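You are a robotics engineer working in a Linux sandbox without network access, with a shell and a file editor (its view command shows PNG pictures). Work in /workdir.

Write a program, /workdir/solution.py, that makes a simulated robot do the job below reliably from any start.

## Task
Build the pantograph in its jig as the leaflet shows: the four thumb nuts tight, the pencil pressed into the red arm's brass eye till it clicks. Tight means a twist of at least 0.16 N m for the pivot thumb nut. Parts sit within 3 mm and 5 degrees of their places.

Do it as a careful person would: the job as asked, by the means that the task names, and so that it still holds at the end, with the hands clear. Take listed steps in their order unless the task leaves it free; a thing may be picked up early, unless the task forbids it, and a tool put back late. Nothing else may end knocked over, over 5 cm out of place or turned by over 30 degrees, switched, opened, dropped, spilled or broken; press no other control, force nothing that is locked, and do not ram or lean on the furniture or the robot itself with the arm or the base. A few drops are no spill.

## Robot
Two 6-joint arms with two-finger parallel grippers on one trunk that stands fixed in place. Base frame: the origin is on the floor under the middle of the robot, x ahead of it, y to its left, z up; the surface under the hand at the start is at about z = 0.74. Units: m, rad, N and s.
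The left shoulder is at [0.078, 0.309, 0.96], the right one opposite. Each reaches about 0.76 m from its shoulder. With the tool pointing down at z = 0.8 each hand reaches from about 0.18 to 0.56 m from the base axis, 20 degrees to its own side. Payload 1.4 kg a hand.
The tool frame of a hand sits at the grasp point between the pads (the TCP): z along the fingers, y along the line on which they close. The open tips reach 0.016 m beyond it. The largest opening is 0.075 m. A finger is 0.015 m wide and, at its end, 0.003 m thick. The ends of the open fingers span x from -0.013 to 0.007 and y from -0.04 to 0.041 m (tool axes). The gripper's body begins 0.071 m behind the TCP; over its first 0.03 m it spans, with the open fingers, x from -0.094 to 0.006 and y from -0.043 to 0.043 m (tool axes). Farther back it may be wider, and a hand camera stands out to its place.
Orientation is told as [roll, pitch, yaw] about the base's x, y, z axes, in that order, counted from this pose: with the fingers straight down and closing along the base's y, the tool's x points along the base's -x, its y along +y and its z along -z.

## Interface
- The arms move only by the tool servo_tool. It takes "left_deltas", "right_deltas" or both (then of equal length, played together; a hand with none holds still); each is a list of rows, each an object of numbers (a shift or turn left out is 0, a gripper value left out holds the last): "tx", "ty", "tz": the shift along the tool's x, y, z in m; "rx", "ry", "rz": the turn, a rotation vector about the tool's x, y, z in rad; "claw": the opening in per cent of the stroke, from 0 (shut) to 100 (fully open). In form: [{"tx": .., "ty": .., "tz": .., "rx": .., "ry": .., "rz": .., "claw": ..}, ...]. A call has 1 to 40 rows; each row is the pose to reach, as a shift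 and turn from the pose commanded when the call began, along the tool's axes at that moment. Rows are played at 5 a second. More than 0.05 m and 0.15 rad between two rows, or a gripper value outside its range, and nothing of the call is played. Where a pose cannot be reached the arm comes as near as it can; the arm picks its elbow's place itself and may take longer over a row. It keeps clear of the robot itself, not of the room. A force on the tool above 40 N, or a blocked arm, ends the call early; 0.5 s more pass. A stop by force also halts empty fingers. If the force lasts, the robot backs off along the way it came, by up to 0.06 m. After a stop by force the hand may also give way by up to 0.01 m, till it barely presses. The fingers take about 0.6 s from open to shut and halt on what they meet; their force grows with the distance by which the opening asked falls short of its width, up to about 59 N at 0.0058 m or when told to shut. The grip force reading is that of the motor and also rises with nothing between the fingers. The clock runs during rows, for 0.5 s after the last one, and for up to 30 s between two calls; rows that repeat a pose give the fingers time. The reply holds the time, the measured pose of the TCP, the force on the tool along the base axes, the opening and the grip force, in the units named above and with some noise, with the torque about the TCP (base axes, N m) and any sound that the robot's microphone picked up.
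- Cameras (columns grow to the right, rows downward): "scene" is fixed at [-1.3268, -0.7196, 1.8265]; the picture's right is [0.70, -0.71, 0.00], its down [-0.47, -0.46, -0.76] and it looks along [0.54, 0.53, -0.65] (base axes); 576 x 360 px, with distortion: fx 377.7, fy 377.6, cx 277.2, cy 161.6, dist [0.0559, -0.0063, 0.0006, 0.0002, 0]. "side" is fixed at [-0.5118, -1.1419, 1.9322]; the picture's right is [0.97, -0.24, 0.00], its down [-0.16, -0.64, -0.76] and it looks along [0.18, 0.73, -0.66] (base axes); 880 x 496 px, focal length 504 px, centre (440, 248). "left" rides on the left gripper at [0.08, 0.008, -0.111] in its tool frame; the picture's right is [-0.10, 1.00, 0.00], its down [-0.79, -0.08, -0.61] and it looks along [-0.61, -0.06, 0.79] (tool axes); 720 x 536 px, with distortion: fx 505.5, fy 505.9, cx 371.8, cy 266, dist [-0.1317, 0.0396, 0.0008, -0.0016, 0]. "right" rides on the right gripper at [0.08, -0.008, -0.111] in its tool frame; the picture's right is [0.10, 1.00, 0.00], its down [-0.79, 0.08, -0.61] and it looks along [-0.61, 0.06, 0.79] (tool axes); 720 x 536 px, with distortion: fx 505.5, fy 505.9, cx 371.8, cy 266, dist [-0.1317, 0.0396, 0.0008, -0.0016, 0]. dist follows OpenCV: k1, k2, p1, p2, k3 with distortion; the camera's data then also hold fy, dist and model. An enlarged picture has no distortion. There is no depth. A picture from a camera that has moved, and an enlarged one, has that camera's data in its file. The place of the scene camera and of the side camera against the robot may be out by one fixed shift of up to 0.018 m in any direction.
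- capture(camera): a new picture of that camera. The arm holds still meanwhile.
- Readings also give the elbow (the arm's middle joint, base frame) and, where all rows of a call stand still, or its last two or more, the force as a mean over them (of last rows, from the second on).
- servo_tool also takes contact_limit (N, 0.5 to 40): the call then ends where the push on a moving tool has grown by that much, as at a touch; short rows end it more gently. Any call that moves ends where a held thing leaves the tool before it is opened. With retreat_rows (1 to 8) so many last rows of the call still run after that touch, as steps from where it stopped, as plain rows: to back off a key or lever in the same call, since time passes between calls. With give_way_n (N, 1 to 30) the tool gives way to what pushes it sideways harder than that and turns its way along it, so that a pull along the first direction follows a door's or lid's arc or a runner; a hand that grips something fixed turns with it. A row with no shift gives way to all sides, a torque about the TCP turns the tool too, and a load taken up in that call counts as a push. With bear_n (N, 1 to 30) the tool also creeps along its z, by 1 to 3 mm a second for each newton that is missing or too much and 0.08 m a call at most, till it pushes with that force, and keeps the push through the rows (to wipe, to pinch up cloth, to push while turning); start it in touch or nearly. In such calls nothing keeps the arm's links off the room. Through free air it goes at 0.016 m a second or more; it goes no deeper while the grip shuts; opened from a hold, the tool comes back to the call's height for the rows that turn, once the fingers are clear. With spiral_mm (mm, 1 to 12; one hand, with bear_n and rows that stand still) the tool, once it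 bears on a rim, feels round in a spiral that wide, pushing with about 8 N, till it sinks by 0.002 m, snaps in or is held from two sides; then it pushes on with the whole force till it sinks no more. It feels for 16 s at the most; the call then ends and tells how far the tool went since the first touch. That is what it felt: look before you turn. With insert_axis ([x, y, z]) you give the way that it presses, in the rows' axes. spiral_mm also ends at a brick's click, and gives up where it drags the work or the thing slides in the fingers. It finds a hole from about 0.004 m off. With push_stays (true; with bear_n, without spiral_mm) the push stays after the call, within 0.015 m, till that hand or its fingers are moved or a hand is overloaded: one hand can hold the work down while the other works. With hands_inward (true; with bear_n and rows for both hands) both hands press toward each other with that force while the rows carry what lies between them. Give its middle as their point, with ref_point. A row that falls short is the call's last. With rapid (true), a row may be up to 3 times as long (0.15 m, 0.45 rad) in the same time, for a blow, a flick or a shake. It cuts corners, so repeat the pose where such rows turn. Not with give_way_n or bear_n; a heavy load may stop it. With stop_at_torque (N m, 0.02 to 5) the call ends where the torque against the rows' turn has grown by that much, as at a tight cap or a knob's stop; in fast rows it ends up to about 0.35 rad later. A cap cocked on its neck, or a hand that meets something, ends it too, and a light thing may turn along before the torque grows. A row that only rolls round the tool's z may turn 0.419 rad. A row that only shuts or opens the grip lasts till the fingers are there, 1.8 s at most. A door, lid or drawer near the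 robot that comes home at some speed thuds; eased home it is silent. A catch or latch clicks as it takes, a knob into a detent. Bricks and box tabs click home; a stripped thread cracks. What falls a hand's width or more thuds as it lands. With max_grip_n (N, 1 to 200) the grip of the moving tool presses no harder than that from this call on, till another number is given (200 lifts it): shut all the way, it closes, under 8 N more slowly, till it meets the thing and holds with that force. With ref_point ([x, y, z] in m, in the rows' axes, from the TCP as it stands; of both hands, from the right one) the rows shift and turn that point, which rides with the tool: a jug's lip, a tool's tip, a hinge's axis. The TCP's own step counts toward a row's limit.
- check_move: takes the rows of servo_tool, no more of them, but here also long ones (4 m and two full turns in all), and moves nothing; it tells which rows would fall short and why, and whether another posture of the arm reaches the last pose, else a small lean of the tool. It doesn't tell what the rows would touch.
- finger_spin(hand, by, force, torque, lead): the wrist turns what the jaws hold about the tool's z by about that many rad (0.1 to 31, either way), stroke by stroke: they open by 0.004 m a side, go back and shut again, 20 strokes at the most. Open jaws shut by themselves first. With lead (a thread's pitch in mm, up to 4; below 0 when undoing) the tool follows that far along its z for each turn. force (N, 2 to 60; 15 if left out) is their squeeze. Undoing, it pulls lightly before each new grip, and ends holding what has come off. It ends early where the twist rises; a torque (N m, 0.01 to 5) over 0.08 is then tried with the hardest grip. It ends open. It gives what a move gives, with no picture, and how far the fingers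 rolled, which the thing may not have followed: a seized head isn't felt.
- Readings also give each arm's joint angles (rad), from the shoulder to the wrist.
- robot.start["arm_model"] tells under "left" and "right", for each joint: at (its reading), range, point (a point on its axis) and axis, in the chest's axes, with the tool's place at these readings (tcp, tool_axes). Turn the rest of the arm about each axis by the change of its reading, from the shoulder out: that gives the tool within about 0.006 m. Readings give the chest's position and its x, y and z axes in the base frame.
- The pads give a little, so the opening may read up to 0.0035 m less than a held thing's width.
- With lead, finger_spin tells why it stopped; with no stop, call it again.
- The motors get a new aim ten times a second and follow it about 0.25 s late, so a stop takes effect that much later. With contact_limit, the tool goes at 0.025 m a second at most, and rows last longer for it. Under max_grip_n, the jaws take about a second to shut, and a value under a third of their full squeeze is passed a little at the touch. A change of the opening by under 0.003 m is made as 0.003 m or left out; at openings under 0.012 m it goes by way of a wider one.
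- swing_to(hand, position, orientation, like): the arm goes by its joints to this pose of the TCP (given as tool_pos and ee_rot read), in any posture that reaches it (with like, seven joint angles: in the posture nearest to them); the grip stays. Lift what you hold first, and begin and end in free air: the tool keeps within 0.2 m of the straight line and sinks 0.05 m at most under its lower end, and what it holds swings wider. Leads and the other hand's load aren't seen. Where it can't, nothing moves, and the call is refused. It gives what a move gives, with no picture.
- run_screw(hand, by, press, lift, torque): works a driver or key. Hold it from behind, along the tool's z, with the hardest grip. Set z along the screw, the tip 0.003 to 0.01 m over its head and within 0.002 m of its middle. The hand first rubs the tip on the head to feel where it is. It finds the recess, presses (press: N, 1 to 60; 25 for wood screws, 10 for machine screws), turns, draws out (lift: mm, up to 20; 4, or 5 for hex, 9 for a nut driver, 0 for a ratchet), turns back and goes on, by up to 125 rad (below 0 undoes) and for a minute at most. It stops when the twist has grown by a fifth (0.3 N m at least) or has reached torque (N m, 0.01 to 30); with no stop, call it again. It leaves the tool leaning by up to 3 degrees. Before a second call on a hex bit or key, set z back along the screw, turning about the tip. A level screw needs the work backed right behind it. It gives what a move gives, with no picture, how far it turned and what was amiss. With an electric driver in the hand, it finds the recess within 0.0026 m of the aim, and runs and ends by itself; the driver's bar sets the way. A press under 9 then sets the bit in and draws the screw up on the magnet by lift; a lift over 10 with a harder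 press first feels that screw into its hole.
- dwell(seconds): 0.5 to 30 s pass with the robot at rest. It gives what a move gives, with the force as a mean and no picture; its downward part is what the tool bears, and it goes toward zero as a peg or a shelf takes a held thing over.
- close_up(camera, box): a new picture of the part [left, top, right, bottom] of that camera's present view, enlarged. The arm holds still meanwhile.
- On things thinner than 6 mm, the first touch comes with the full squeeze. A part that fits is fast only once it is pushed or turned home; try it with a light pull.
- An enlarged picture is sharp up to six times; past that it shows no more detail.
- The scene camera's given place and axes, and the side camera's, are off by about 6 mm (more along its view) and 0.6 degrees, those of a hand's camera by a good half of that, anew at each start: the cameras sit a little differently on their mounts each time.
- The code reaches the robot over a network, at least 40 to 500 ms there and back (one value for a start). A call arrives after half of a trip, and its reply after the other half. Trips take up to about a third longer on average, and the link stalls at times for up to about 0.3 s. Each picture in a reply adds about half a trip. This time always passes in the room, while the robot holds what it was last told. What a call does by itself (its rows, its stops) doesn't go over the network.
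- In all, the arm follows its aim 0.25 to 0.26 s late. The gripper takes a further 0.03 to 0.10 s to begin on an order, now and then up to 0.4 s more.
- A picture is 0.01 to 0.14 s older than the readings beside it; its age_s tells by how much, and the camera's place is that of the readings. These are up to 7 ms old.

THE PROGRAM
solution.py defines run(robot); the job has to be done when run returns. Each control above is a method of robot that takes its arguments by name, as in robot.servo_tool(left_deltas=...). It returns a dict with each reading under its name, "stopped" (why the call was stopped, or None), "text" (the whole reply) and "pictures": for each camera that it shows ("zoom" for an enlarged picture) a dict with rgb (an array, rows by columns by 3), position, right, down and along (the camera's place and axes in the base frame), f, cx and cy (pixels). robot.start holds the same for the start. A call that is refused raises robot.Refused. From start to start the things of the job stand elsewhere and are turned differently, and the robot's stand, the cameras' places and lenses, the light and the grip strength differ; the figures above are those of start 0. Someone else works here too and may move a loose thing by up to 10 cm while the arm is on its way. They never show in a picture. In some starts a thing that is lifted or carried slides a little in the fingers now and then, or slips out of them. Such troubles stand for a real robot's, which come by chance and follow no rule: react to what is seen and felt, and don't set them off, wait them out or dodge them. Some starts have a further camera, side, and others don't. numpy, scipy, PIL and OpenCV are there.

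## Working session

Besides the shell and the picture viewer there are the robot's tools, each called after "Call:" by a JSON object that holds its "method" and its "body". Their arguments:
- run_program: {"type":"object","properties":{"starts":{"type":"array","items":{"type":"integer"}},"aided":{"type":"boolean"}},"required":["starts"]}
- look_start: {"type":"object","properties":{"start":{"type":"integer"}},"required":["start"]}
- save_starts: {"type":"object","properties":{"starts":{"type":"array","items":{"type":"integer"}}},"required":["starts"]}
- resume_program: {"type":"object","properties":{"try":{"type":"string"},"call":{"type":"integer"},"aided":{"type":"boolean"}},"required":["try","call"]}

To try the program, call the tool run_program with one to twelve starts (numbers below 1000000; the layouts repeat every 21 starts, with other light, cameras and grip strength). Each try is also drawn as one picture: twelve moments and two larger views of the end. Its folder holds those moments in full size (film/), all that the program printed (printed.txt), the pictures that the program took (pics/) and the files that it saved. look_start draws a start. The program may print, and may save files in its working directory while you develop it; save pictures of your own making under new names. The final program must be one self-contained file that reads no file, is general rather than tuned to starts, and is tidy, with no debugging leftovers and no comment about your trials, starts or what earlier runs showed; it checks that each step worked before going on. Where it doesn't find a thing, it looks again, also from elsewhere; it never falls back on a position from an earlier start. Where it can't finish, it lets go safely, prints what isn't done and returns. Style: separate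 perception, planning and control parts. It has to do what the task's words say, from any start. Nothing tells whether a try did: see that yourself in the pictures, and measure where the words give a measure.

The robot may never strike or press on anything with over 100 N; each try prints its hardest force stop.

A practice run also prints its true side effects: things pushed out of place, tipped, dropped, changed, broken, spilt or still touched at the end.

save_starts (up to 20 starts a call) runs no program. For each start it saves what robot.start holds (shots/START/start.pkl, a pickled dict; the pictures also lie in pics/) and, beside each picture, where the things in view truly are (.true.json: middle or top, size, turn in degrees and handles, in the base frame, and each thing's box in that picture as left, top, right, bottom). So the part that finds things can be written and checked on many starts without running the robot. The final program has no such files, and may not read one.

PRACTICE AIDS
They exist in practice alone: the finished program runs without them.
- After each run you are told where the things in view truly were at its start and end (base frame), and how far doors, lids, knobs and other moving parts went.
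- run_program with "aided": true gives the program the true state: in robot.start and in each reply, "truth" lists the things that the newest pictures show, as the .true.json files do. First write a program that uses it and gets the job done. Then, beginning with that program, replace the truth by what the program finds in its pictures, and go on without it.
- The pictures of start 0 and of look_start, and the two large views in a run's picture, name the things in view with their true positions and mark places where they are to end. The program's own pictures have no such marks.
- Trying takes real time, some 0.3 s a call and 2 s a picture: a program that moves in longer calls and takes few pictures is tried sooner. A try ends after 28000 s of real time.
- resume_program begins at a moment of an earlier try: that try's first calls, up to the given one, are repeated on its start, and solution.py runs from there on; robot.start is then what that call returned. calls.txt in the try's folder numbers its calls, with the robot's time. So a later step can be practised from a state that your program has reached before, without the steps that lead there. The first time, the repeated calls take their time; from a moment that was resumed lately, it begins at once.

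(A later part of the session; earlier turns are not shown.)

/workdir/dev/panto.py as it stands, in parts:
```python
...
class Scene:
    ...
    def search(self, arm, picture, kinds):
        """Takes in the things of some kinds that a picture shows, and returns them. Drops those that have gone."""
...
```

```bash
cd /workdir; python - <<'EOF'
import re,glob
n=0;firstbad=0
for f in sorted(glob.glob('runs/04[79]*/printed.txt')+glob.glob('runs/05*/printed.txt')):
    seq=[]
    for l in open(f):
        m=re.search(r'seated thumb nut (\S+) (\d+) \[(.*?)\]',l)
        if m: seq.append((float(m.group(1)),m.group(3)))
        elif 'nofix' in l: pass
        elif seq:
            n+=1
            if len(seq)>1: print(f[5:16],seq,l[:60].strip())
            seq=[]
print(n)
EOF
grep -h "twists" runs/051*/printed.txt | cut -c1-250 | awk '{print NF-3, $0}' | sort -n | tail -8 | cut -c1-270; grep -c . runs/051_start90/printed.txt; grep "twists" runs/051_start90/printed.txt | head -1
```

```text
047_start40 [(0.49, '-0.   0.1 -0.3'), (0.68, '-0.2 -0.  -0.2')] [ck 988 call 988 t=2232]
050_start73 [(0.32, ' 0.2 -0.1  3.7'), (0.21, ' 0.5 -0.4  8.1'), (0.33, ' 0.2 -0.1  1. ')] [910 1788s]  strokes ('left', array([   0.,   46., -126.]))
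050_start73 [(0.39, '-0.5 -0.1 -0.5'), (0.33, '-0.2 -0.1  0.6'), (0.27, ' 0.3  0.2 -0.2')] [930 1826s]  strokes ('right', array([ 10., 132., -40.]))
050_start73 [(0.28, '-0.   0.2  8.2'), (0.19, ' 0.7 -0.4  8.5'), (0.39, '-0.1  0.1  2.8')] [949 1867s]  strokes ('right', array([  0., 146., -26.]))
050_start75 [(0.2, '0.1 0.  3. '), (0.28, ' 0.4 -0.5  9.1'), (0.17, ' 0.2 -0.3  5.9')] [624 1099s]  strokes ('right', array([ 10., 112., -60.]))
050_start75 [(0.24, '-0.2 -0.  14.1'), (0.29, ' 0.5 -0.4  0.9'), (0.21, '-0.1  0.6 -0.3')] [642 1127s]  strokes ('right', array([ 28., 112., -60.]))
050_start75 [(0.0, '0. 0. 0.'), (0.24, '-0.5  0.5  8.8'), (0.22, '-0.3  1.1  3.1')] [743 1361s]  strokes ('right', array([ 46., 112., -60.]))
050_start79 [(0.59, '-0.  -0.2  0.2'), (0.91, '-0.2  0.2  0.1')] [ck 596 call 596 t=1182]
050_start81 [(0.35, '0.  0.  9.1'), (0.32, '0.  0.2 0.6'), (0.32, '-0.3  0.5  2.8')] [746 1346s]  strokes ('right', array([ 20., 123., -49.]))
050_start81 [(0.28, '-0.6 -0.5  0.1'), (0.38, ' 0.5 -0.1  5.9'), (0.33, '-0.2  0.   6.8')] [765 1380s]  strokes ('right', array([ 20., 120., -29.]))
051_start90 [(0.22, '-0.3  0.2 15. '), (0.11, '-0.5  0.3  9.1'), (0.22, '-0.   0.1  8.8')] [740 1316s]  strokes ('left', array([ 20.,  57., -92.]))
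051_start90 [(0.32, ' 0.4 -0.1  5.7'), (0.21, ' 0.  -0.2 10.1'), (0.36, '-0.6 -0.9  6.7')] [758 1359s]  strokes ('left', array([ 41.,  57., -92.]))
051_start93 [(0.28, ' 0.1 -0.3  3.4'), (0.91, '-0.   0.2 -0.5')] [ck 922 call 922 t=1809]
308
21 [529 861s]   twists 0.13 0.06 0.07 0.08 0.08 0.08 0.08 0.10 -0.14!4/11 0.07 0.06 0.06 0.09 0.05 0.09 0.04 0.07 0.12 -0.01!3/11 -0.35!1/11 -0.39!0/11
21 [911 1695s]   twists 0.08 0.01 0.09 0.05 0.06 0.05 0.06 0.06 0.06 0.06 0.08 0.06 0.07 0.07 0.02 0.04 0.02 0.07 -0.23!9/11 -0.25!0/11 -0.23!0/11
24 [426 783s]   twists 0.08 0.07 0.07 0.09 0.06 0.11 0.07 0.09 0.05 0.11 0.04 0.08 0.04 0.07 0.07 0.07 0.07 0.04 0.10 0.08 0.04 -0.13!8/9 -0.30!1/9 -0.36!0/9
24 [471 808s]   twists 0.09 0.04 0.07 0.07 0.08 0.08 0.10 0.08 0.08 0.11 0.08 0.07 0.06 0.09 0.07 0.06 0.06 0.09 0.05 0.06 0.06 -0.29!7/9 -0.33!0/9 -0.35!0/9
29 [491 936s]   twists 0.10 0.09 0.03 0.09 0.10 0.10 0.07 0.05 0.06 0.10 0.06 0.07 0.06 0.09 0.05 0.09 0.06 0.09 0.05 0.07 0.06 0.08 0.11 0.08 0.06 0.25 -0.28!0/8 -0.32!1/8 -0.30!0/8
29 [518 1051s]   twists 0.07 0.06 0.09 0.06 0.07 0.10 0.11 0.13 0.07 0.08 0.08 0.07 0.09 -0.20!7/8 0.07 0.12 0.08 0.10 0.09 0.10 0.09 0.05 0.08 0.07 0.10 0.24 -0.29!0/8 -0.37!0/8 -0.34!0/8
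34 [609 1144s]   twists 0.08 0.07 0.08 0.09 0.06 0.07 0.10 0.10 0.09 0.12 0.07 -0.04!1/7 0.05 0.04 0.08 0.12 0.09 0.07 0.07 0.05 0.08 0.05 0.08 0.08 0.10 0.08 0.02 0.05 0.07 0.07 0.10 0.20 -0.26!1/7 0.05
42 [556 940s]   twists 0.09 0.11 0.08 0.10 0.11 0.07 0.10 0.08 0.08 0.04 0.07 0.11 0.09 0.06 0.12 0.10 0.04 0.08 0.08 0.07 0.08 0.10 0.11 0.11 0.10 0.07 0.10 0.05 0.09 0.10 0.04 0.11 0.06 0.05 0.11 0.09 0.02 0.10 0.18 -0.25!0/5 -0.29!0/5 -0.34!1/5
274
[609 1144s]   twists 0.08 0.07 0.08 0.09 0.06 0.07 0.10 0.10 0.09 0.12 0.07 -0.04!1/7 0.05 0.04 0.08 0.12 0.09 0.07 0.07 0.05 0.08 0.05 0.08 0.08 0.10 0.08 0.02 0.05 0.07 0.07 0.10 0.20 -0.26!1/7 0.05
```

```bash
cd /workdir; sed -n '/STEP right$/,/STEP anchor/p' runs/051_start90/printed.txt | cut -c1-150 | head -40;  echo; sed -n '/STEP tracer nut/,/strokes/p' runs/051_start93/printed.txt | cut -c1-150 | head -24; echo; sed -n '/STEP right$/,/STEP anchor/p' runs/051_start82/printed.txt | cut -c1-150 | head -24; sed -n '/STEP tracer$/,/STEP yellow/p' runs/051_start87/printed.txt | cut -c1-150 | head -24
```

```text
[87 156s] STEP right
[90 161s]  drag pivot post 0.71 right [728 -19 766] L56 y-76 -> [ 710 -156  766] L56 y-86 lying
[92 172s]   nofix
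[93 172s]   measure pivot post 0.69 65 [ 2.9  1.3 -1.7] [727.4  -7.8 746.9] yaw 5 tilt 88.4
[100 199s]  inspect: not seen pivot post [ 725.2 -155.7  747.4] False
[100 199s]  drag pivot post 0.5 right [723 -48 767] L54 y-78 -> [ 725 -206  767] L54 y-91 lying
[102 213s]   nofix
[103 213s]   measure pivot post 0.91 65 [ 0.6 -0.  -2.1] [712.6 -42.  746.9] yaw 140 tilt 91.7
[111 246s]  inspect: not seen pivot post [ 731.2 -211.3  746.4] False
[111 246s]  pick pivot post 0.75 right RELAY 12.8 0.032 rough [ 729 -190  763] L53 y9 -> False lying
[114 266s]   measure pivot post 0.92 75 [ 1.8  0.6 -0.4] [ 720.8 -176.   748.3] yaw 88 tilt 90.7
right: the fingers closed to 0.0000 m on the pivot post
[119 273s] REGROUP [('right', None, 0.0444)]
[ck 120 call 120 t=275]
[120 275s] STEP right
[129 284s]   occupant None
[132 302s]  pick pivot post 0.71 right RELAY 13.3 0.024 rough [ 713 -184  761] L47 y-24 -> False lying
[135 324s]   nofix
[135 324s]   measure pivot post 1.0 35 [ 1.2 -1.6 -2.2] [ 708.5 -176.3  747.1] yaw 94 tilt 90.3
[146 342s]   work [108.2  -1.1   9.4] tilt 91.0 [0.3, 0.6, 2.4] 
[150 349s]  pick pivot post 0.82 right RELAY 9.8 0.018  [544  29 778] L36 y40 -> [461  89 779] L35 y64 lying
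[154 356s]   measure pivot post 0.99 52 [ 0.8  0.3 -0.5] [533.6  20.1 768.2] yaw 131 tilt 90.0
[165 368s]   hold 0.95 25 [-2.   0.2 -0.4] [ 0.2  0.4 -0.2] 0.017
[166 371s]   work [24.6 74.6  8.3] tilt 90.2 [0.0, 0.4, 2.7] 
[172 387s]  pick pivot post 0.69 left final 5.9 0.006  [477 120 779] L32 y63 -> [550 -59 793] L58 y4 lying
[176 392s]   measure pivot post 0.68 85 [-0.1  0.1 -0.2] [454.7  75.9 768.6] yaw -101 tilt 90.5
[185 405s]   hold 0.78 68 [ 0.7 -0.5  1.8] [-1.8  0.1 -1. ] 0.0041
[188 408s]   hold 0.79 65 [ 0.6 -0.4  1.8] [-1.3 -0.1 -0.7] 0.0041
[193 417s]   work [ 97.3 -81.8 -10.1] tilt 0.4 [-2.6, 2.9, 7.0] 
[196 421s]   seated pivot post 0.91 55 [ 0.3  0.2 -0.7]
[ck 196 call 196 t=421]
[196 421s] STEP anchor

[717 1355s] STEP tracer nut
[719 1379s]  pick thumb nut 0.79 right RELAY 13.6 0.028 rough [ 532 -274  762] L20 y54 -> False 
[722 1403s]   measure hidden
tracer nut: the fingers closed to 0.0000 m on the thumb nut
[726 1409s] REGROUP [('right', None, 0.04)]
[ck 727 call 727 t=1412]
[727 1412s] STEP tracer nut
[729 1431s]  pick thumb nut 0.79 right RELAY 17.3 0.028 rough [ 531 -285  762] L20 y53 -> False 
[732 1454s]   measure hidden
[741 1467s]   work [ 189.8 -150.3    7.4] tilt 1.4 [-0.3, 0.8, 4.5] 
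[745 1473s]  pick thumb nut 0.8 right final 2.1 0.026  [ 526 -183  778] L9 y16 -> [344 -27 804] L10 y58 
[749 1477s]   measure thumb nut 0.87 74 [-0.  -0.2 -0.1] [ 528.5 -182.   759.9] yaw 1 tilt 1.2
[756 1487s]   hold 0.85 74 [-0.8  0.5  0.7] [-0.  -0.3  0. ] 0.0246
[759 1488s]   hold 0.85 74 [-1.4  0.6  1.6] [-0.  -0.5  0. ] 0.0246
[766 1496s]   work [-0.1  0.8 36.6] tilt 0.5 [-2.8, -2.8, 5.2] 
[768 1500s]   work [ 0.   2.8 31.4] tilt 0.2 [3.3, 2.8, 0.3] 
[768 1500s]   nudge True from z 36.6 [ 4.1  1.  -1.3] [-1.5, -4.1, -0.3]
[772 1503s]   hold 0.88 74 [-1.6  0.6  1.8] [-0.  -0.6  0. ] 0.0246
[777 1510s]   work [-0.3  0.5 35.6] tilt 0.5 [-1.1, -1.3, 4.9] 
[779 1514s]   work [-0.3  2.  33.1] tilt 0.2 [1.2, 3.2, -0.8] 
[779 1514s]   nudge True from z 35.6 [5.4 0.5 0.7] [-4.1, -3.6, -0.2]
[783 1517s]   hold 0.87 74 [-1.7  0.6  2. ] [-0.  -0.8  0. ] 0.0246
[793 1527s]   work [ 0.8  2.8 30.1] tilt 0.3 [-0.6, 0.6, 1.3] 
[795 1531s]   work [ 0.5  3.1 29.5] tilt 0.2 [0.6, 2.9, 1.9] 

[110 218s] STEP right
[112 224s]  pick pivot post 0.58 right RELAY 11.2 0.02 rough [ 495 -290  757] L20 y34 -> False lying
[115 258s]   measure pivot post 0.39 76 [ 1.  -0.3 -0. ] [ 496.4 -284.4  748.6] yaw 167 tilt 87.5
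right: the pivot post is not where it was
[115 258s] REGROUP [('right', None, 0.0322)]
[ck 116 call 116 t=260]
[116 260s] STEP right
[125 269s]   occupant None
[127 302s]  pick pivot post 0.6 right RELAY 11.5 0.02 rough [ 491 -293  761] L35 y52 -> False lying
[130 336s]   measure pivot post 0.52 77 [ 0.9 -0.7  0.4] [ 496.8 -284.9  749.5] yaw 135 tilt 90.8
[145 357s]   work [ 24.  150.4   9.4] tilt 90.5 [0.2, 1.1, 2.0] 
[151 374s]  pick pivot post 0.69 left final 5.9 0.006  [404  97 779] L33 y-131 -> [ 490 -128  793] L58 y-1 lying
[155 378s]   measure pivot post 0.6 85 [0.2 0.3 0.5] [436.4 134.1 769.7] yaw 25 tilt 91.7
[162 390s]   hold 0.57 62 [-0.3 -0.1  0.7] [1.9 0.5 1.2] 0.0043
[165 393s]   hold 0.83 66 [-1.8 -0.2  3.4] [0.9 3.1 0.6] 0.0043
[168 401s]   work [ 98.3 -81.9 -10. ] tilt 0.2 [-2.7, 3.7, 6.1] 
[171 405s]   seated pivot post 0.91 54 [ 0.3  0.2 -0.3]
[ck 171 call 171 t=405]
[171 405s] STEP anchor
[159 270s] STEP tracer
[163 281s]   nofix
[163 281s]  pick tracer post 0.67 right RELAY 10.6 0.018  [ 434 -263  758] L7 y-32 -> [423 -23 778] L10 y59 lying
[166 288s]   nofix
[167 288s]   measure tracer post 0.94 80 [ 0.   0.2 -0.9] [ 419.9 -254.5  749.1] yaw -71 tilt 89.9
[180 303s]   hold 0.93 43 [0.2 0.1 1.8] [ 0.  -0.1  0. ] 0.0173
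[181 306s]   work [ 24.7 -76.4   8.4] tilt 90.4 [1.1, -0.1, 4.7] 
[187 321s]  pick tracer post 0.68 left final 6.5 0.006  [439   4 778] L34 y59 -> [394  63 793] L58 y-1 lying
[191 325s]   measure tracer post 0.16 58 [14.4  3.5 -0.3] [427.6 -34.7 769.2] yaw -174 tilt 92.0
tracer: the tracer post is not where it was
[191 325s] REGROUP [('left', None, 0.0179)]
[ck 192 call 192 t=328]
[192 328s] STEP tracer
[201 339s]   occupant None
[203 349s]  inspect: not seen tracer post [423.  -21.9 768.7] False
[203 349s]  pick tracer post 0.79 left final 7.7 0.006  [524  48 779] L33 y64 -> [394  63 793] L58 y-1 lying
[207 353s]   measure tracer post 0.81 60 [ 1.4 -0.1 -1. ] [504.2   4.3 768. ] yaw -133 tilt 93.0
[216 367s]   hold 0.94 62 [-0.3 -0.1 -0. ] [ 0.5 -0.9  0.4] 0.0044
[219 368s]   hold 0.92 63 [ 0.1 -0.1 -0.4] [ 0.6 -1.5  0.4] 0.0044
[224 378s]   work [-9.9  6.5 -9.6] tilt 0.8 [-2.4, 0.7, 8.7] 
[227 381s]   seated tracer post 1.0 54 [-0.3  0.7 -0.3]
[ck 227 call 227 t=381]
[227 381s] STEP yellow arm
```

```bash
cd /workdir && wc -l src/*.py && cat src/85_skills.py
```

```text
   150 src/10_geometry.py
   159 src/15_shapes.py
    93 src/20_things.py
   108 src/25_robot.py
   177 src/30_vision.py
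    72 src/35_jig.py
   230 src/40_parts.py
    80 src/45_calibration.py
   280 src/50_scene.py
    62 src/60_terrain.py
    97 src/62_grasps.py
   276 src/64_planner.py
   227 src/70_arm.py
   269 src/80_worker.py
   177 src/85_skills.py
   314 src/90_job.py
  2771 total
# ----------------------------------------------------------------------------
# Control: fitting the parts
# ----------------------------------------------------------------------------

ASIDE = np.array([(0, 0), (0, 0), (1.8, 0), (-1.8, 0), (0, 1.5), (0, -1.5), (3.5, 0), (-3.5, 0),
                  (1.8, 1.7), (-1.8, -1.7), (1.8, -1.7), (-1.8, 1.7), (5, 0), (-5, 0)]) / 1000
THREAD_LENGTH = 0.006
THREAD_PITCH = 0.001
MOST_TURNS = 10
TURNING_GRIP = 40
TIGHT = 0.22
HARDEST_PUSH = 31


def ahead_of(arm):
    """The level direction in which a hand's camera looks."""
    return unit((arm.pose @ arm.calibration.mount)[:3, 2] * (1, 1, 0))


def aside(arm):
    """Shifts to try round an aim; widest along the camera's line of sight, where it measures worst."""
    return ASIDE @ [ahead_of(arm), np.cross(Z, ahead_of(arm))]


class Fitter(Worker):
    def plug(self, arm, seat):
        """Dips one corner of a square peg into its socket, pushes it into the socket's corner, and rights it."""
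        block, terrain = arm.held.shape.pieces[0], Terrain(self.scene, arm.held)
        inward = np.sign(apply(inv(seat), arm.chain.shoulder)[:2])
        for corner in 2 * ((1, 1), (-1, -1), (1, -1), (-1, 1)):
            low = block.centre + block.half * (*inward * corner, -1)
            toward = unit(seat[:3, :3] @ (*inward * corner, 0))
            depth = self.scene.jig[2, 3] - apply(seat, low)[2]
            tilted = turned(seat, np.cross(Z, toward) * 0.0012 / block.half[0], apply(seat, low))
            over = shifted(tilted, Z * (depth - 0.002) - toward * 0.004)
            if not (can_hold(arm, terrain, seat) and can_hold(arm, terrain, over)):
                continue
            arm.move(shifted(over, Z * 0.016) @ inv(arm.hold))
            self.check_hold(arm)
            drop = arm.poise(over, low, np.array([0.8, 0.8, 1, 30, 30, 10]) / 1000, 0.006)
            arm.work([(None, -Z * 3, 2), (shifted(over, toward * 0.004), toward * 4 - Z * 2.5, 4), (None, toward * 4 - Z * 2.5, 2),
                      (shifted(seat, Z * (depth - 0.006)), toward * 2 - Z * 3, 7), (seat, -Z * 5, 3)], low, drop + 0.001)
            off = apply(inv(seat) @ arm.load, low) - low
            if off[2] + abs(off[:2]).max() < 0.0035:
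                return
            arm.rise(0.022, 0.004)
        raise Trouble(f"the {arm.held.kind} does not go into its socket")

    def line_up(self, arm, entry):
        """Holds the load a little over the pose at which it enters its place, and measures it there."""
        arm.move(shifted(entry, Z * 0.012) @ inv(arm.hold))
        self.check_hold(arm)

    def thread(self, arm, goal, studs):
        """Lowers the holes of an arm over their studs."""
        tips = apply(self.scene.jig, [SEAT[stud] + Z * (SEATED + STUD_TOP) for stud in studs[-2:]])
        entry = shifted(goal, Z * (tips[0, 2] - goal[2, 3]))
        holes = apply(inv(entry), tips)
        for shift in aside(arm):
            self.line_up(arm, entry)
            drop = arm.poise(shifted(entry, shift), holes.mean(0), np.array([0.5, 0.5, 1, 15, 15, 6]) / 1000)
            arm.work([], holes.mean(0), drop + 0.003)
            arm.move(shifted(entry, shift - Z * 0.011) @ inv(arm.hold), 0.003)
            if (apply(arm.load, holes) - tips)[:, 2].max() < -0.006:
                arm.work([(goal, 0 * Z, 5), (goal, -Z * 2, 2)], holes.mean(0))
                return
            arm.rise(0.022, 0.004)
        raise Trouble(f"the {arm.held.kind} does not go over its studs")

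    def cap(self, arm, goal):
        """Sets a nut on its stud. Seen from steeply above, a held nut seems farther from the camera than it is."""
        entry = shifted(goal, Z * (SEATED + STUD_TOP - TOP))
        beyond = ahead_of(arm) * np.interp(-arm.pose[2, 0], (0, 0.17, 0.34, 0.66), (0.001, 0.002, 0.002, 0))
        for shift in aside(arm):
            self.line_up(arm, entry)
            drop = arm.poise(shifted(entry, shift + beyond), 0 * Z, np.array([0.5, 0.5, 1, 15, 15, 50]) / 1000)
            arm.work([(None, -Z * 3, 3)], 0 * Z, drop + 0.003)
            low = arm.load[2, 3] < entry[2, 3] - 0.0028
            if self.is_caught(arm) and low:
                return
            arm.rise(0.022, 0.004)
        raise Trouble("the nut does not go over its stud")

    @staticmethod
    def is_caught(arm):
        """Nudges the held nut sideways. One that only rests on the stud's tip gives way."""
        start, way = arm.load, ahead_of(arm)
        arm.move(shifted(arm.pose, way * 0.012 + Z * 0.0015), 0.004)
        if (arm.load - start)[:3, 3] @ way > 0.0065:
            return False
        arm.work([(start, 0 * Z, 3), (start, -Z * 3, 3)], 0 * Z)
        return True

    def tighten(self, nut, place):
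        """Turns a nut down its thread, stroke by stroke, till its twist stops three strokes in a row."""
        middle = apply(place, Z * WHEEL)
        plan = plan_strokes(self.scene, self.arms, nut, middle)
        if plan is None:
            raise Trouble("no hand can turn the nut")
        arm, pad = plan.arm, pad_point(plan.lean, WHEEL_DEPTH)
        yaws = np.linspace(plan.first, plan.last, int((plan.first - plan.last) / 0.2) + 2)

        def tools(rise):
            return [pad_tool(middle + Z * rise, plan.lean, yaw, WHEEL_DEPTH) for yaw in yaws]

        def route(rise):
            return [arm.motors(tool) for tool in tools(rise)]

        self.travel(arm, route(HOVER)[-1], NUT_OPENING)
        for part in np.array_split(route(0.025)[::-1], 2):
            arm.run(part)
            self.look(arm)
        height, way_in, stops = nut.pose[2, 3] - place[2, 3], [], 0
        for turns in np.arange(0, MOST_TURNS, (plan.first - plan.last) / (2 * np.pi)):
            rise = max(height - turns * THREAD_PITCH, 0.0015)
            arm.run(way_in + [route(rise + k)[0] for k in (0.004, 0.002, 0)], NUT_OPENING, fingers_first=True, rapid=True)
            self.straddle(arm, tools(rise)[0], pad)
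            stroke = route(rise)
            stops = stops + 1 if self.twist(arm, stroke[1:], pad) else 0
            if arm.opening < NUT_WIDTH / 2:
                self.scene.doubt(nut)
            if not arm.spans(NUT_WIDTH):
                raise Trouble(f"the fingers closed to {arm.opening:.4f} m on the nut")
            if stops == 3:
                arm.grip(NUT_OPENING)
                arm.rise(HOVER)
                return arm
            way_in = route(rise + 0.004)[np.linalg.norm(stroke - arm.q, axis=1).argmin():0:-1]
        raise Trouble("the nut does not come tight")

    @staticmethod
    def straddle(arm, tool, pad):
        """Settles the open fingers beside a nut, and comes anew from above if one of them has caught on it."""
        within = GRASP_WITHIN * (1.7, 1.7, 1.5, 2, 2, 4)
        for _ in range(3):
            if arm.miss(tool, pad)[2] > -0.008 and arm.settle(tool, within, pad, tries=4) < 2.5:
                return
            arm.rise(0.015, 0.005)
            arm.run(arm.lowering(arm.poise(tool, pad, within, 0.015), pad))
        raise Trouble("the fingers do not get round the nut")

    @staticmethod
    def twist(arm, stroke, pad):
        """Grips and turns, pressing lightly. Tells whether the twist of a tight nut ended the stroke."""
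        try:
            arm.run(stroke, 0, [-2 * Z] * len(stroke), pad, fingers_first=True, rapid=True,
                    max_grip_n=TURNING_GRIP, stop_at_torque=TIGHT)
        except Stop as stop:
            if "torque" not in str(stop):
                raise
            return True
        return False

    def enter_eye(self, arm, goal):
        """Puts the pencil's tip through the red arm's eye, and lowers it onto its collar."""
        eye = shifted(goal, Z * COLLAR)
        for shift in aside(arm):
            self.line_up(arm, eye)
            drop = arm.poise(shifted(eye, 1.5 * shift), 0 * Z, np.array([0.8, 0.8, 1, 20, 20, 80]) / 1000)
            arm.work([(None, -Z, 2)], 0 * Z, drop + 0.006)
            if arm.load[2, 3] < eye[2, 3] - 0.005:
                arm.move(shifted(goal, Z * 0.003) @ inv(arm.hold), 0.004)
                if arm.load[2, 3] < goal[2, 3] + 0.012:
                    return
            arm.move(shifted(eye, Z * 0.012) @ inv(arm.hold), 0.004)
        raise Trouble("the pencil does not go into the eye")

    def press_home(self, arm, goal):
        """Presses the pencil ever harder till it clicks, and lets go of it. Tells whether it clicked."""
        arm.clicked = False
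        for force in range(8, 52, 4):
            arm.work([(goal, -Z * (force - 4), 1), (goal, -Z * force, 3)], 0 * Z)
            if arm.clicked or arm.push > HARDEST_PUSH:
                break
        arm.work([(None, -Z * 2, 1)], 0 * Z)
        self.let_go(arm)
        return arm.clicked
```

```bash
cd /workdir && cat src/90_job.py
```

```text
# ----------------------------------------------------------------------------
# The job: the leaflet's steps, each one checked, and what is done when one goes wrong
# ----------------------------------------------------------------------------

MOST_FAILURES = 10
SEATED_WITHIN = 0.002


def kinds_for(step):
    return ("pencil in stand", "pencil") if step.kind == "pencil" else (step.kind,)


class Job(Fitter):
    def __init__(self, robot):
        super().__init__(robot)
        self.ready, self.done, self.failures = False, set(), Counter()
        self.last_place = None

    def first_move(self, thing, step):
        """The first move that brings a part to its place, or a rough pinch where it is hard to grasp, or None."""
        move = plan_move(self.scene, self.arms, thing, self.scene.jig @ step.place)
        if thing.kind not in BARS and (move is None or move.strain > AWKWARD):
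            pinch = plan_pinch(self.scene, self.arms, thing)
            if pinch and (move is None or pinch.strain < move.strain):
                return pinch
        return move

    def choose(self, step):
        """The loose part that is best taken for a step: after a failure, one that lies at the step's place."""
        goal = self.scene.jig @ step.place

        def found():
            return self.scene.loose(*kinds_for(step))

        def cost(thing):
            move = plan_move(self.scene, self.arms, thing, goal)
            return (move.cost if move else 2 * AWKWARD) - 12 * min(thing.score, 0.7)

        if not found() and self.last_place is not None:
            self.seek(kinds_like(step.kind), self.last_place, found)
        if not found():
            self.survey(self.arms, kinds_like(step.kind), found)
        if not found():
            raise Trouble(f"no {step.kind} is found")
        fallen = [thing for thing in found() if self.failures[step.name] and norm((thing.middle - goal[:3, 3])[:2]) < 0.035]
        left = STOCK.get(step.kind, 1) - sum(thing.kind == step.kind for thing in self.scene.things if thing.seat)
        likely = fallen or found()[:max(left, 1)]
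        return min(likely, key=cost) if len(likely) > 1 else likely[0]

    def find(self, step):
        """Chooses a part, and makes sure by a close look that it is still there. Tells it and its first move."""
        checked = []
        for _ in range(10):
            thing = self.choose(step)
            move, self.last_place = self.first_move(thing, step), thing.middle
            if thing in checked:
                return thing, move
            arm, tool = (move.arm, thing.pose @ move.grasp.tool) if move else (self.nearest_arm(thing.middle), None)
            checked += self.inspect(arm, thing, tool)
            checked += [thing] * (thing.misses > 1)
        raise Trouble(f"no {step.kind} is found")

    def occupant(self, step):
        """The peg that an earlier attempt has left in or on a step's socket, or None."""
        if step.kind not in PEGS or not self.failures[step.name]:
            return None
        peg = Thing(step.kind, self.scene.jig @ step.place)
        arm = self.nearest_arm(peg.middle)
        pictures = list(self.views_of(arm, peg, peg.pose, (0, 0.6, -0.6)))
        return self.scene.occupant(arm, pictures, peg) if pictures else None

    def fetch(self, step):
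        """Brings a part over its place, by way of the jig where it has to be taken anew."""
        occupant = self.occupant(step)
        for _ in range(6):
            thing, move = (occupant, self.first_move(occupant, step)) if occupant else self.find(step)
            occupant = None
            drag = plan_drag(self.scene, self.arms, thing) if move is None or move.strain > AWKWARD + 3 else None
            if drag:
                self.drag(thing, drag)
                continue
            if move is None:
                self.scene.doubt(thing)
                break
            self.pick(thing, move)
            if move.goal is None:
                self.set_down(move.arm)
                continue
            self.carry(move.arm, move.goal)
            if move.final:
                return move
            self.lay_down(move.arm, move.goal)
            self.let_go(move.arm)
        raise Trouble(f"the {step.kind} cannot be brought to its place")

    def height_in_place(self, arm, thing, step):
        """How far a thing stands above its place, or None if it is not seen there from any of three sides.

        A peg that leans toward the camera looks much like an upright one, so a poor sight of it needs a second one.
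        """
        place = nearest_alike(thing.kind, self.scene.jig @ step.place, thing.pose)
        heights = []
        for picture in self.views_of(arm, thing, place, (None, 0.55, -0.55)):
            fit = self.scene.measure_seated(picture, thing, place)
            off = apply(fit.pose - place, thing.shape.middle)
            if fit.support > 0.6 and fit.count > 20 and norm(off[:2]) < 0.003 and off[2] > -0.003:
                if thing.kind not in PEGS or fit.support > 0.8 or any(abs(off[2] - height) < 0.003 for height in heights):
                    thing.pose = shifted(place, Z * off[2])
                    return off[2]
                heights.append(off[2])
        return None

    def confirm(self, arm, thing, step):
        """Makes sure by sight that a thing sits in its place. One that hangs part way down is pressed home."""
        height = self.height_in_place(arm, thing, step)
        if height is not None and SEATED_WITHIN < height < (np.inf if step.studs else 0.0065):
            holes = [apply(inv(thing.pose) @ self.scene.jig, SEAT[stud])[0] for stud in step.studs]
            for x in [hole - np.copysign(0.03, hole) for hole in holes] or [0]:
                arm = self.press(apply(thing.pose, (x, 0, thing.shape.corners[:, 2].max())))
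            height = self.height_in_place(arm, thing, step)
        if height is None or height > SEATED_WITHIN + 0.001:
            self.find_anew(thing)
            raise Trouble(f"the {thing.kind} does not sit in its place")
        thing.pose, thing.seat = shifted(thing.pose, -Z * height), step.name

    def perform(self, step):
        {"pencil": self.fit_pencil, "thumb nut": self.fit_nut, "joint": self.bed_down}.get(step.kind, self.fit_part)(step)
        self.done.add(step.name)

    def place(self, step):
        """Puts a part in its place, unless it is there already. Tells the part, and a hand that is near it."""
        thing = self.scene.seated(step.name)
        if thing:
            return thing, self.nearest_arm(thing.middle)
        move = self.fetch(step)
        thing = move.arm.held
        if step.kind in PEGS:
            self.plug(move.arm, move.goal)
        elif step.kind in BARS:
            self.thread(move.arm, move.goal, step.studs)
        else:
            self.cap(move.arm, move.goal)
        thing.seat = step.name
        self.let_go(move.arm)
        return thing, move.arm

    def clear_socket(self, step):
        """Takes away an arm that has come to lie over a peg's place."""
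        for bar in self.scene.loose(*BARS):
            over = abs(apply(inv(bar.pose) @ self.scene.jig, SEAT[step.name])[:2]) < bar.shape.pieces[0].half[:2] + 0.016
            move = over.all() and plan_move(self.scene, self.arms, bar, bar.pose)
            if move:
                self.pick(bar, move)
                self.set_down(move.arm)

    def fit_part(self, step):
        if step.kind in PEGS:
            self.clear_socket(step)
        thing, arm = self.place(step)
        self.confirm(arm, thing, step)

    def fit_nut(self, step):
        """A nut is lifted again only if it is seen perched on the stud's tip, as it may have caught the thread."""
        nut, arm = self.place(step)
        height = self.height_in_place(arm, nut, step)
        if height is None:
            self.scene.doubt(nut)
        elif height > THREAD_LENGTH + 0.0035:
            nut.seat = None
            raise Trouble("the nut is not on its stud")
        arm = self.tighten(nut, self.scene.jig @ step.place)
        if not self.is_down(arm, nut, step) and not self.is_down(self.press_nut(nut), nut, step):
            raise Trouble("the nut is not down on the arms")

    def is_down(self, arm, nut, step):
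        height = self.height_in_place(arm, nut, step)
        return height is not None and height < SEATED_WITHIN + 0.0005

    def press_nut(self, nut):
        return self.press(apply(nut.pose, Z * NUT_HEIGHT))

    def fit_pencil(self, step):
        """A pencil that already stands in the eye is not lifted again, as the whole frame might come with it."""
        pencil = self.scene.seated(step.name)
        if pencil:
            move = plan_move(self.scene, self.arms, pencil, pencil.pose)
            if move is None:
                raise Trouble("no hand can press the pencil")
            self.take_hold(pencil, move)
        else:
            move = self.fetch(step)
            pencil = move.arm.held
            self.enter_eye(move.arm, move.goal)
        pencil.seat = step.name
        with self.frame_held_down(move.arm):
            clicked = self.press_home(move.arm, move.goal)
        if not clicked:
            self.confirm(move.arm, pencil, step)
            raise Trouble("the pencil does not click in")

    @contextlib.contextmanager
    def frame_held_down(self, busy):
        """A push on the eye levers the frame up, so the left hand leans on the left joint while the right one is busy."""
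        right, left = self.arms
        plan = plan_press(self.scene, [left], apply(self.scene.seated("left nut").pose, Z * NUT_HEIGHT))
        helping = busy is right and plan is not None
        if helping:
            self.lean_on(plan, 10)
        yield
        if helping:
            left.rise(HOVER)

    def bed_down(self, step):
        """Presses a joint into its socket, out of which the pencil's push may have levered it."""
        nut_step = next(other for other in NUT_STEPS if other.studs == step.studs)
        nut = self.scene.seated(nut_step.name)
        if not self.is_down(self.press_nut(nut), nut, nut_step):
            raise Trouble("the joint does not go down in its socket")

    def regroup(self, step):
        """After a setback: gets the hands empty and clear, and finds what has fallen."""
        if step.kind in BARS:
            self.scene.astray.add(step.kind)
            self.reopen_posts(step)
        for arm in self.arms:
            if not arm.parked:
                arm.troubles.append(arm.pose)
            if arm.held and arm.held.seat is None and arm.empty:
                self.recover_fallen(arm, step)
            else:
                self.release(arm)

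    def reopen_posts(self, step):
        """An arm that did not go on may have disturbed its posts, so those that are still bare are checked again."""
        covered = {stud for group in LEAFLET for other in group if other.name in self.done for stud in other.studs}
        self.done -= set(step.studs) - covered

    def find_anew(self, thing):
        """Forgets where a thing was, and searches for it round there."""
        self.scene.things = [other for other in self.scene.things if other is not thing]
        self.scene.astray.add(thing.kind)
        count = len(self.scene.loose(thing.kind))
        self.seek(kinds_like(thing.kind), thing.middle * (1, 1, 0) + Z * TABLE, lambda: len(self.scene.loose(thing.kind)) > count)

    def release(self, arm):
        if arm.held is None:
            if arm.pose[2, 3] < CRUISE:
                arm.rise(HOVER, opening=arm.opening + FINGER_ROOM, fingers_first=True)
        elif arm.held.seat or arm.empty:
            self.let_go(arm)
        else:
            self.set_down(arm)

    def recover_fallen(self, arm, step):
        """Finds what has slipped out of a hand. Over its place, it may have fallen into it."""
        thing = arm.held
        thing.pose, arm.held = arm.load, None
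        arm.rise(0.03, opening=STROKE)
        near = thing.kind == step.kind and norm(apply(self.scene.jig @ step.place - thing.pose, thing.shape.middle)) < 0.06
        if near and self.height_in_place(arm, thing, step) is not None:
            thing.seat = step.name
        else:
            self.find_anew(thing)

    def set_down(self, arm):
        arm.rise(0.03, 0.008)
        goal = plan_set_down(self.scene, arm)
        if goal is None:
            goal = self.origins[arm.held.kind]
        self.carry(arm, goal)
        self.lay_down(arm, goal)
        self.let_go(arm)

    def next_step(self):
        """The step of the leaflet's first unfinished picture that has failed least."""
        for group in LEAFLET:
            steps = [step for step in group if step.name not in self.done]
            if steps:
                return min(steps, key=lambda step: self.failures[step.name] // 2)
        return None

    def build(self):
        """Works through the leaflet. Whatever goes wrong in a step, the hands are cleared and it is tried again."""
        upset = None
        while (step := self.next_step()) and self.failures[step.name] < MOST_FAILURES:
            try:
                if upset:
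                    self.regroup(upset)
                    upset = None
                elif not self.ready:
                    self.prepare()
                    self.ready = True
                else:
                    self.perform(step)
            except Exception as setback:
                print(f"{step.name}: {setback}")
                self.failures[step.name] += 1
                upset = step

    def withdraw(self):
        for arm in self.arms:
            for action in (self.release, self.park):
                try:
                    action(arm)
                except Exception as setback:
                    print(f"withdrawing the {arm.name} arm: {setback}")


def run(robot):
    job = Job(robot)
    job.build()
    job.withdraw()
    undone = [step.name for group in LEAFLET for step in group if step.name not in job.done]
    print("Not done: " + ", ".join(undone) if undone else "The pantograph is built.")
```

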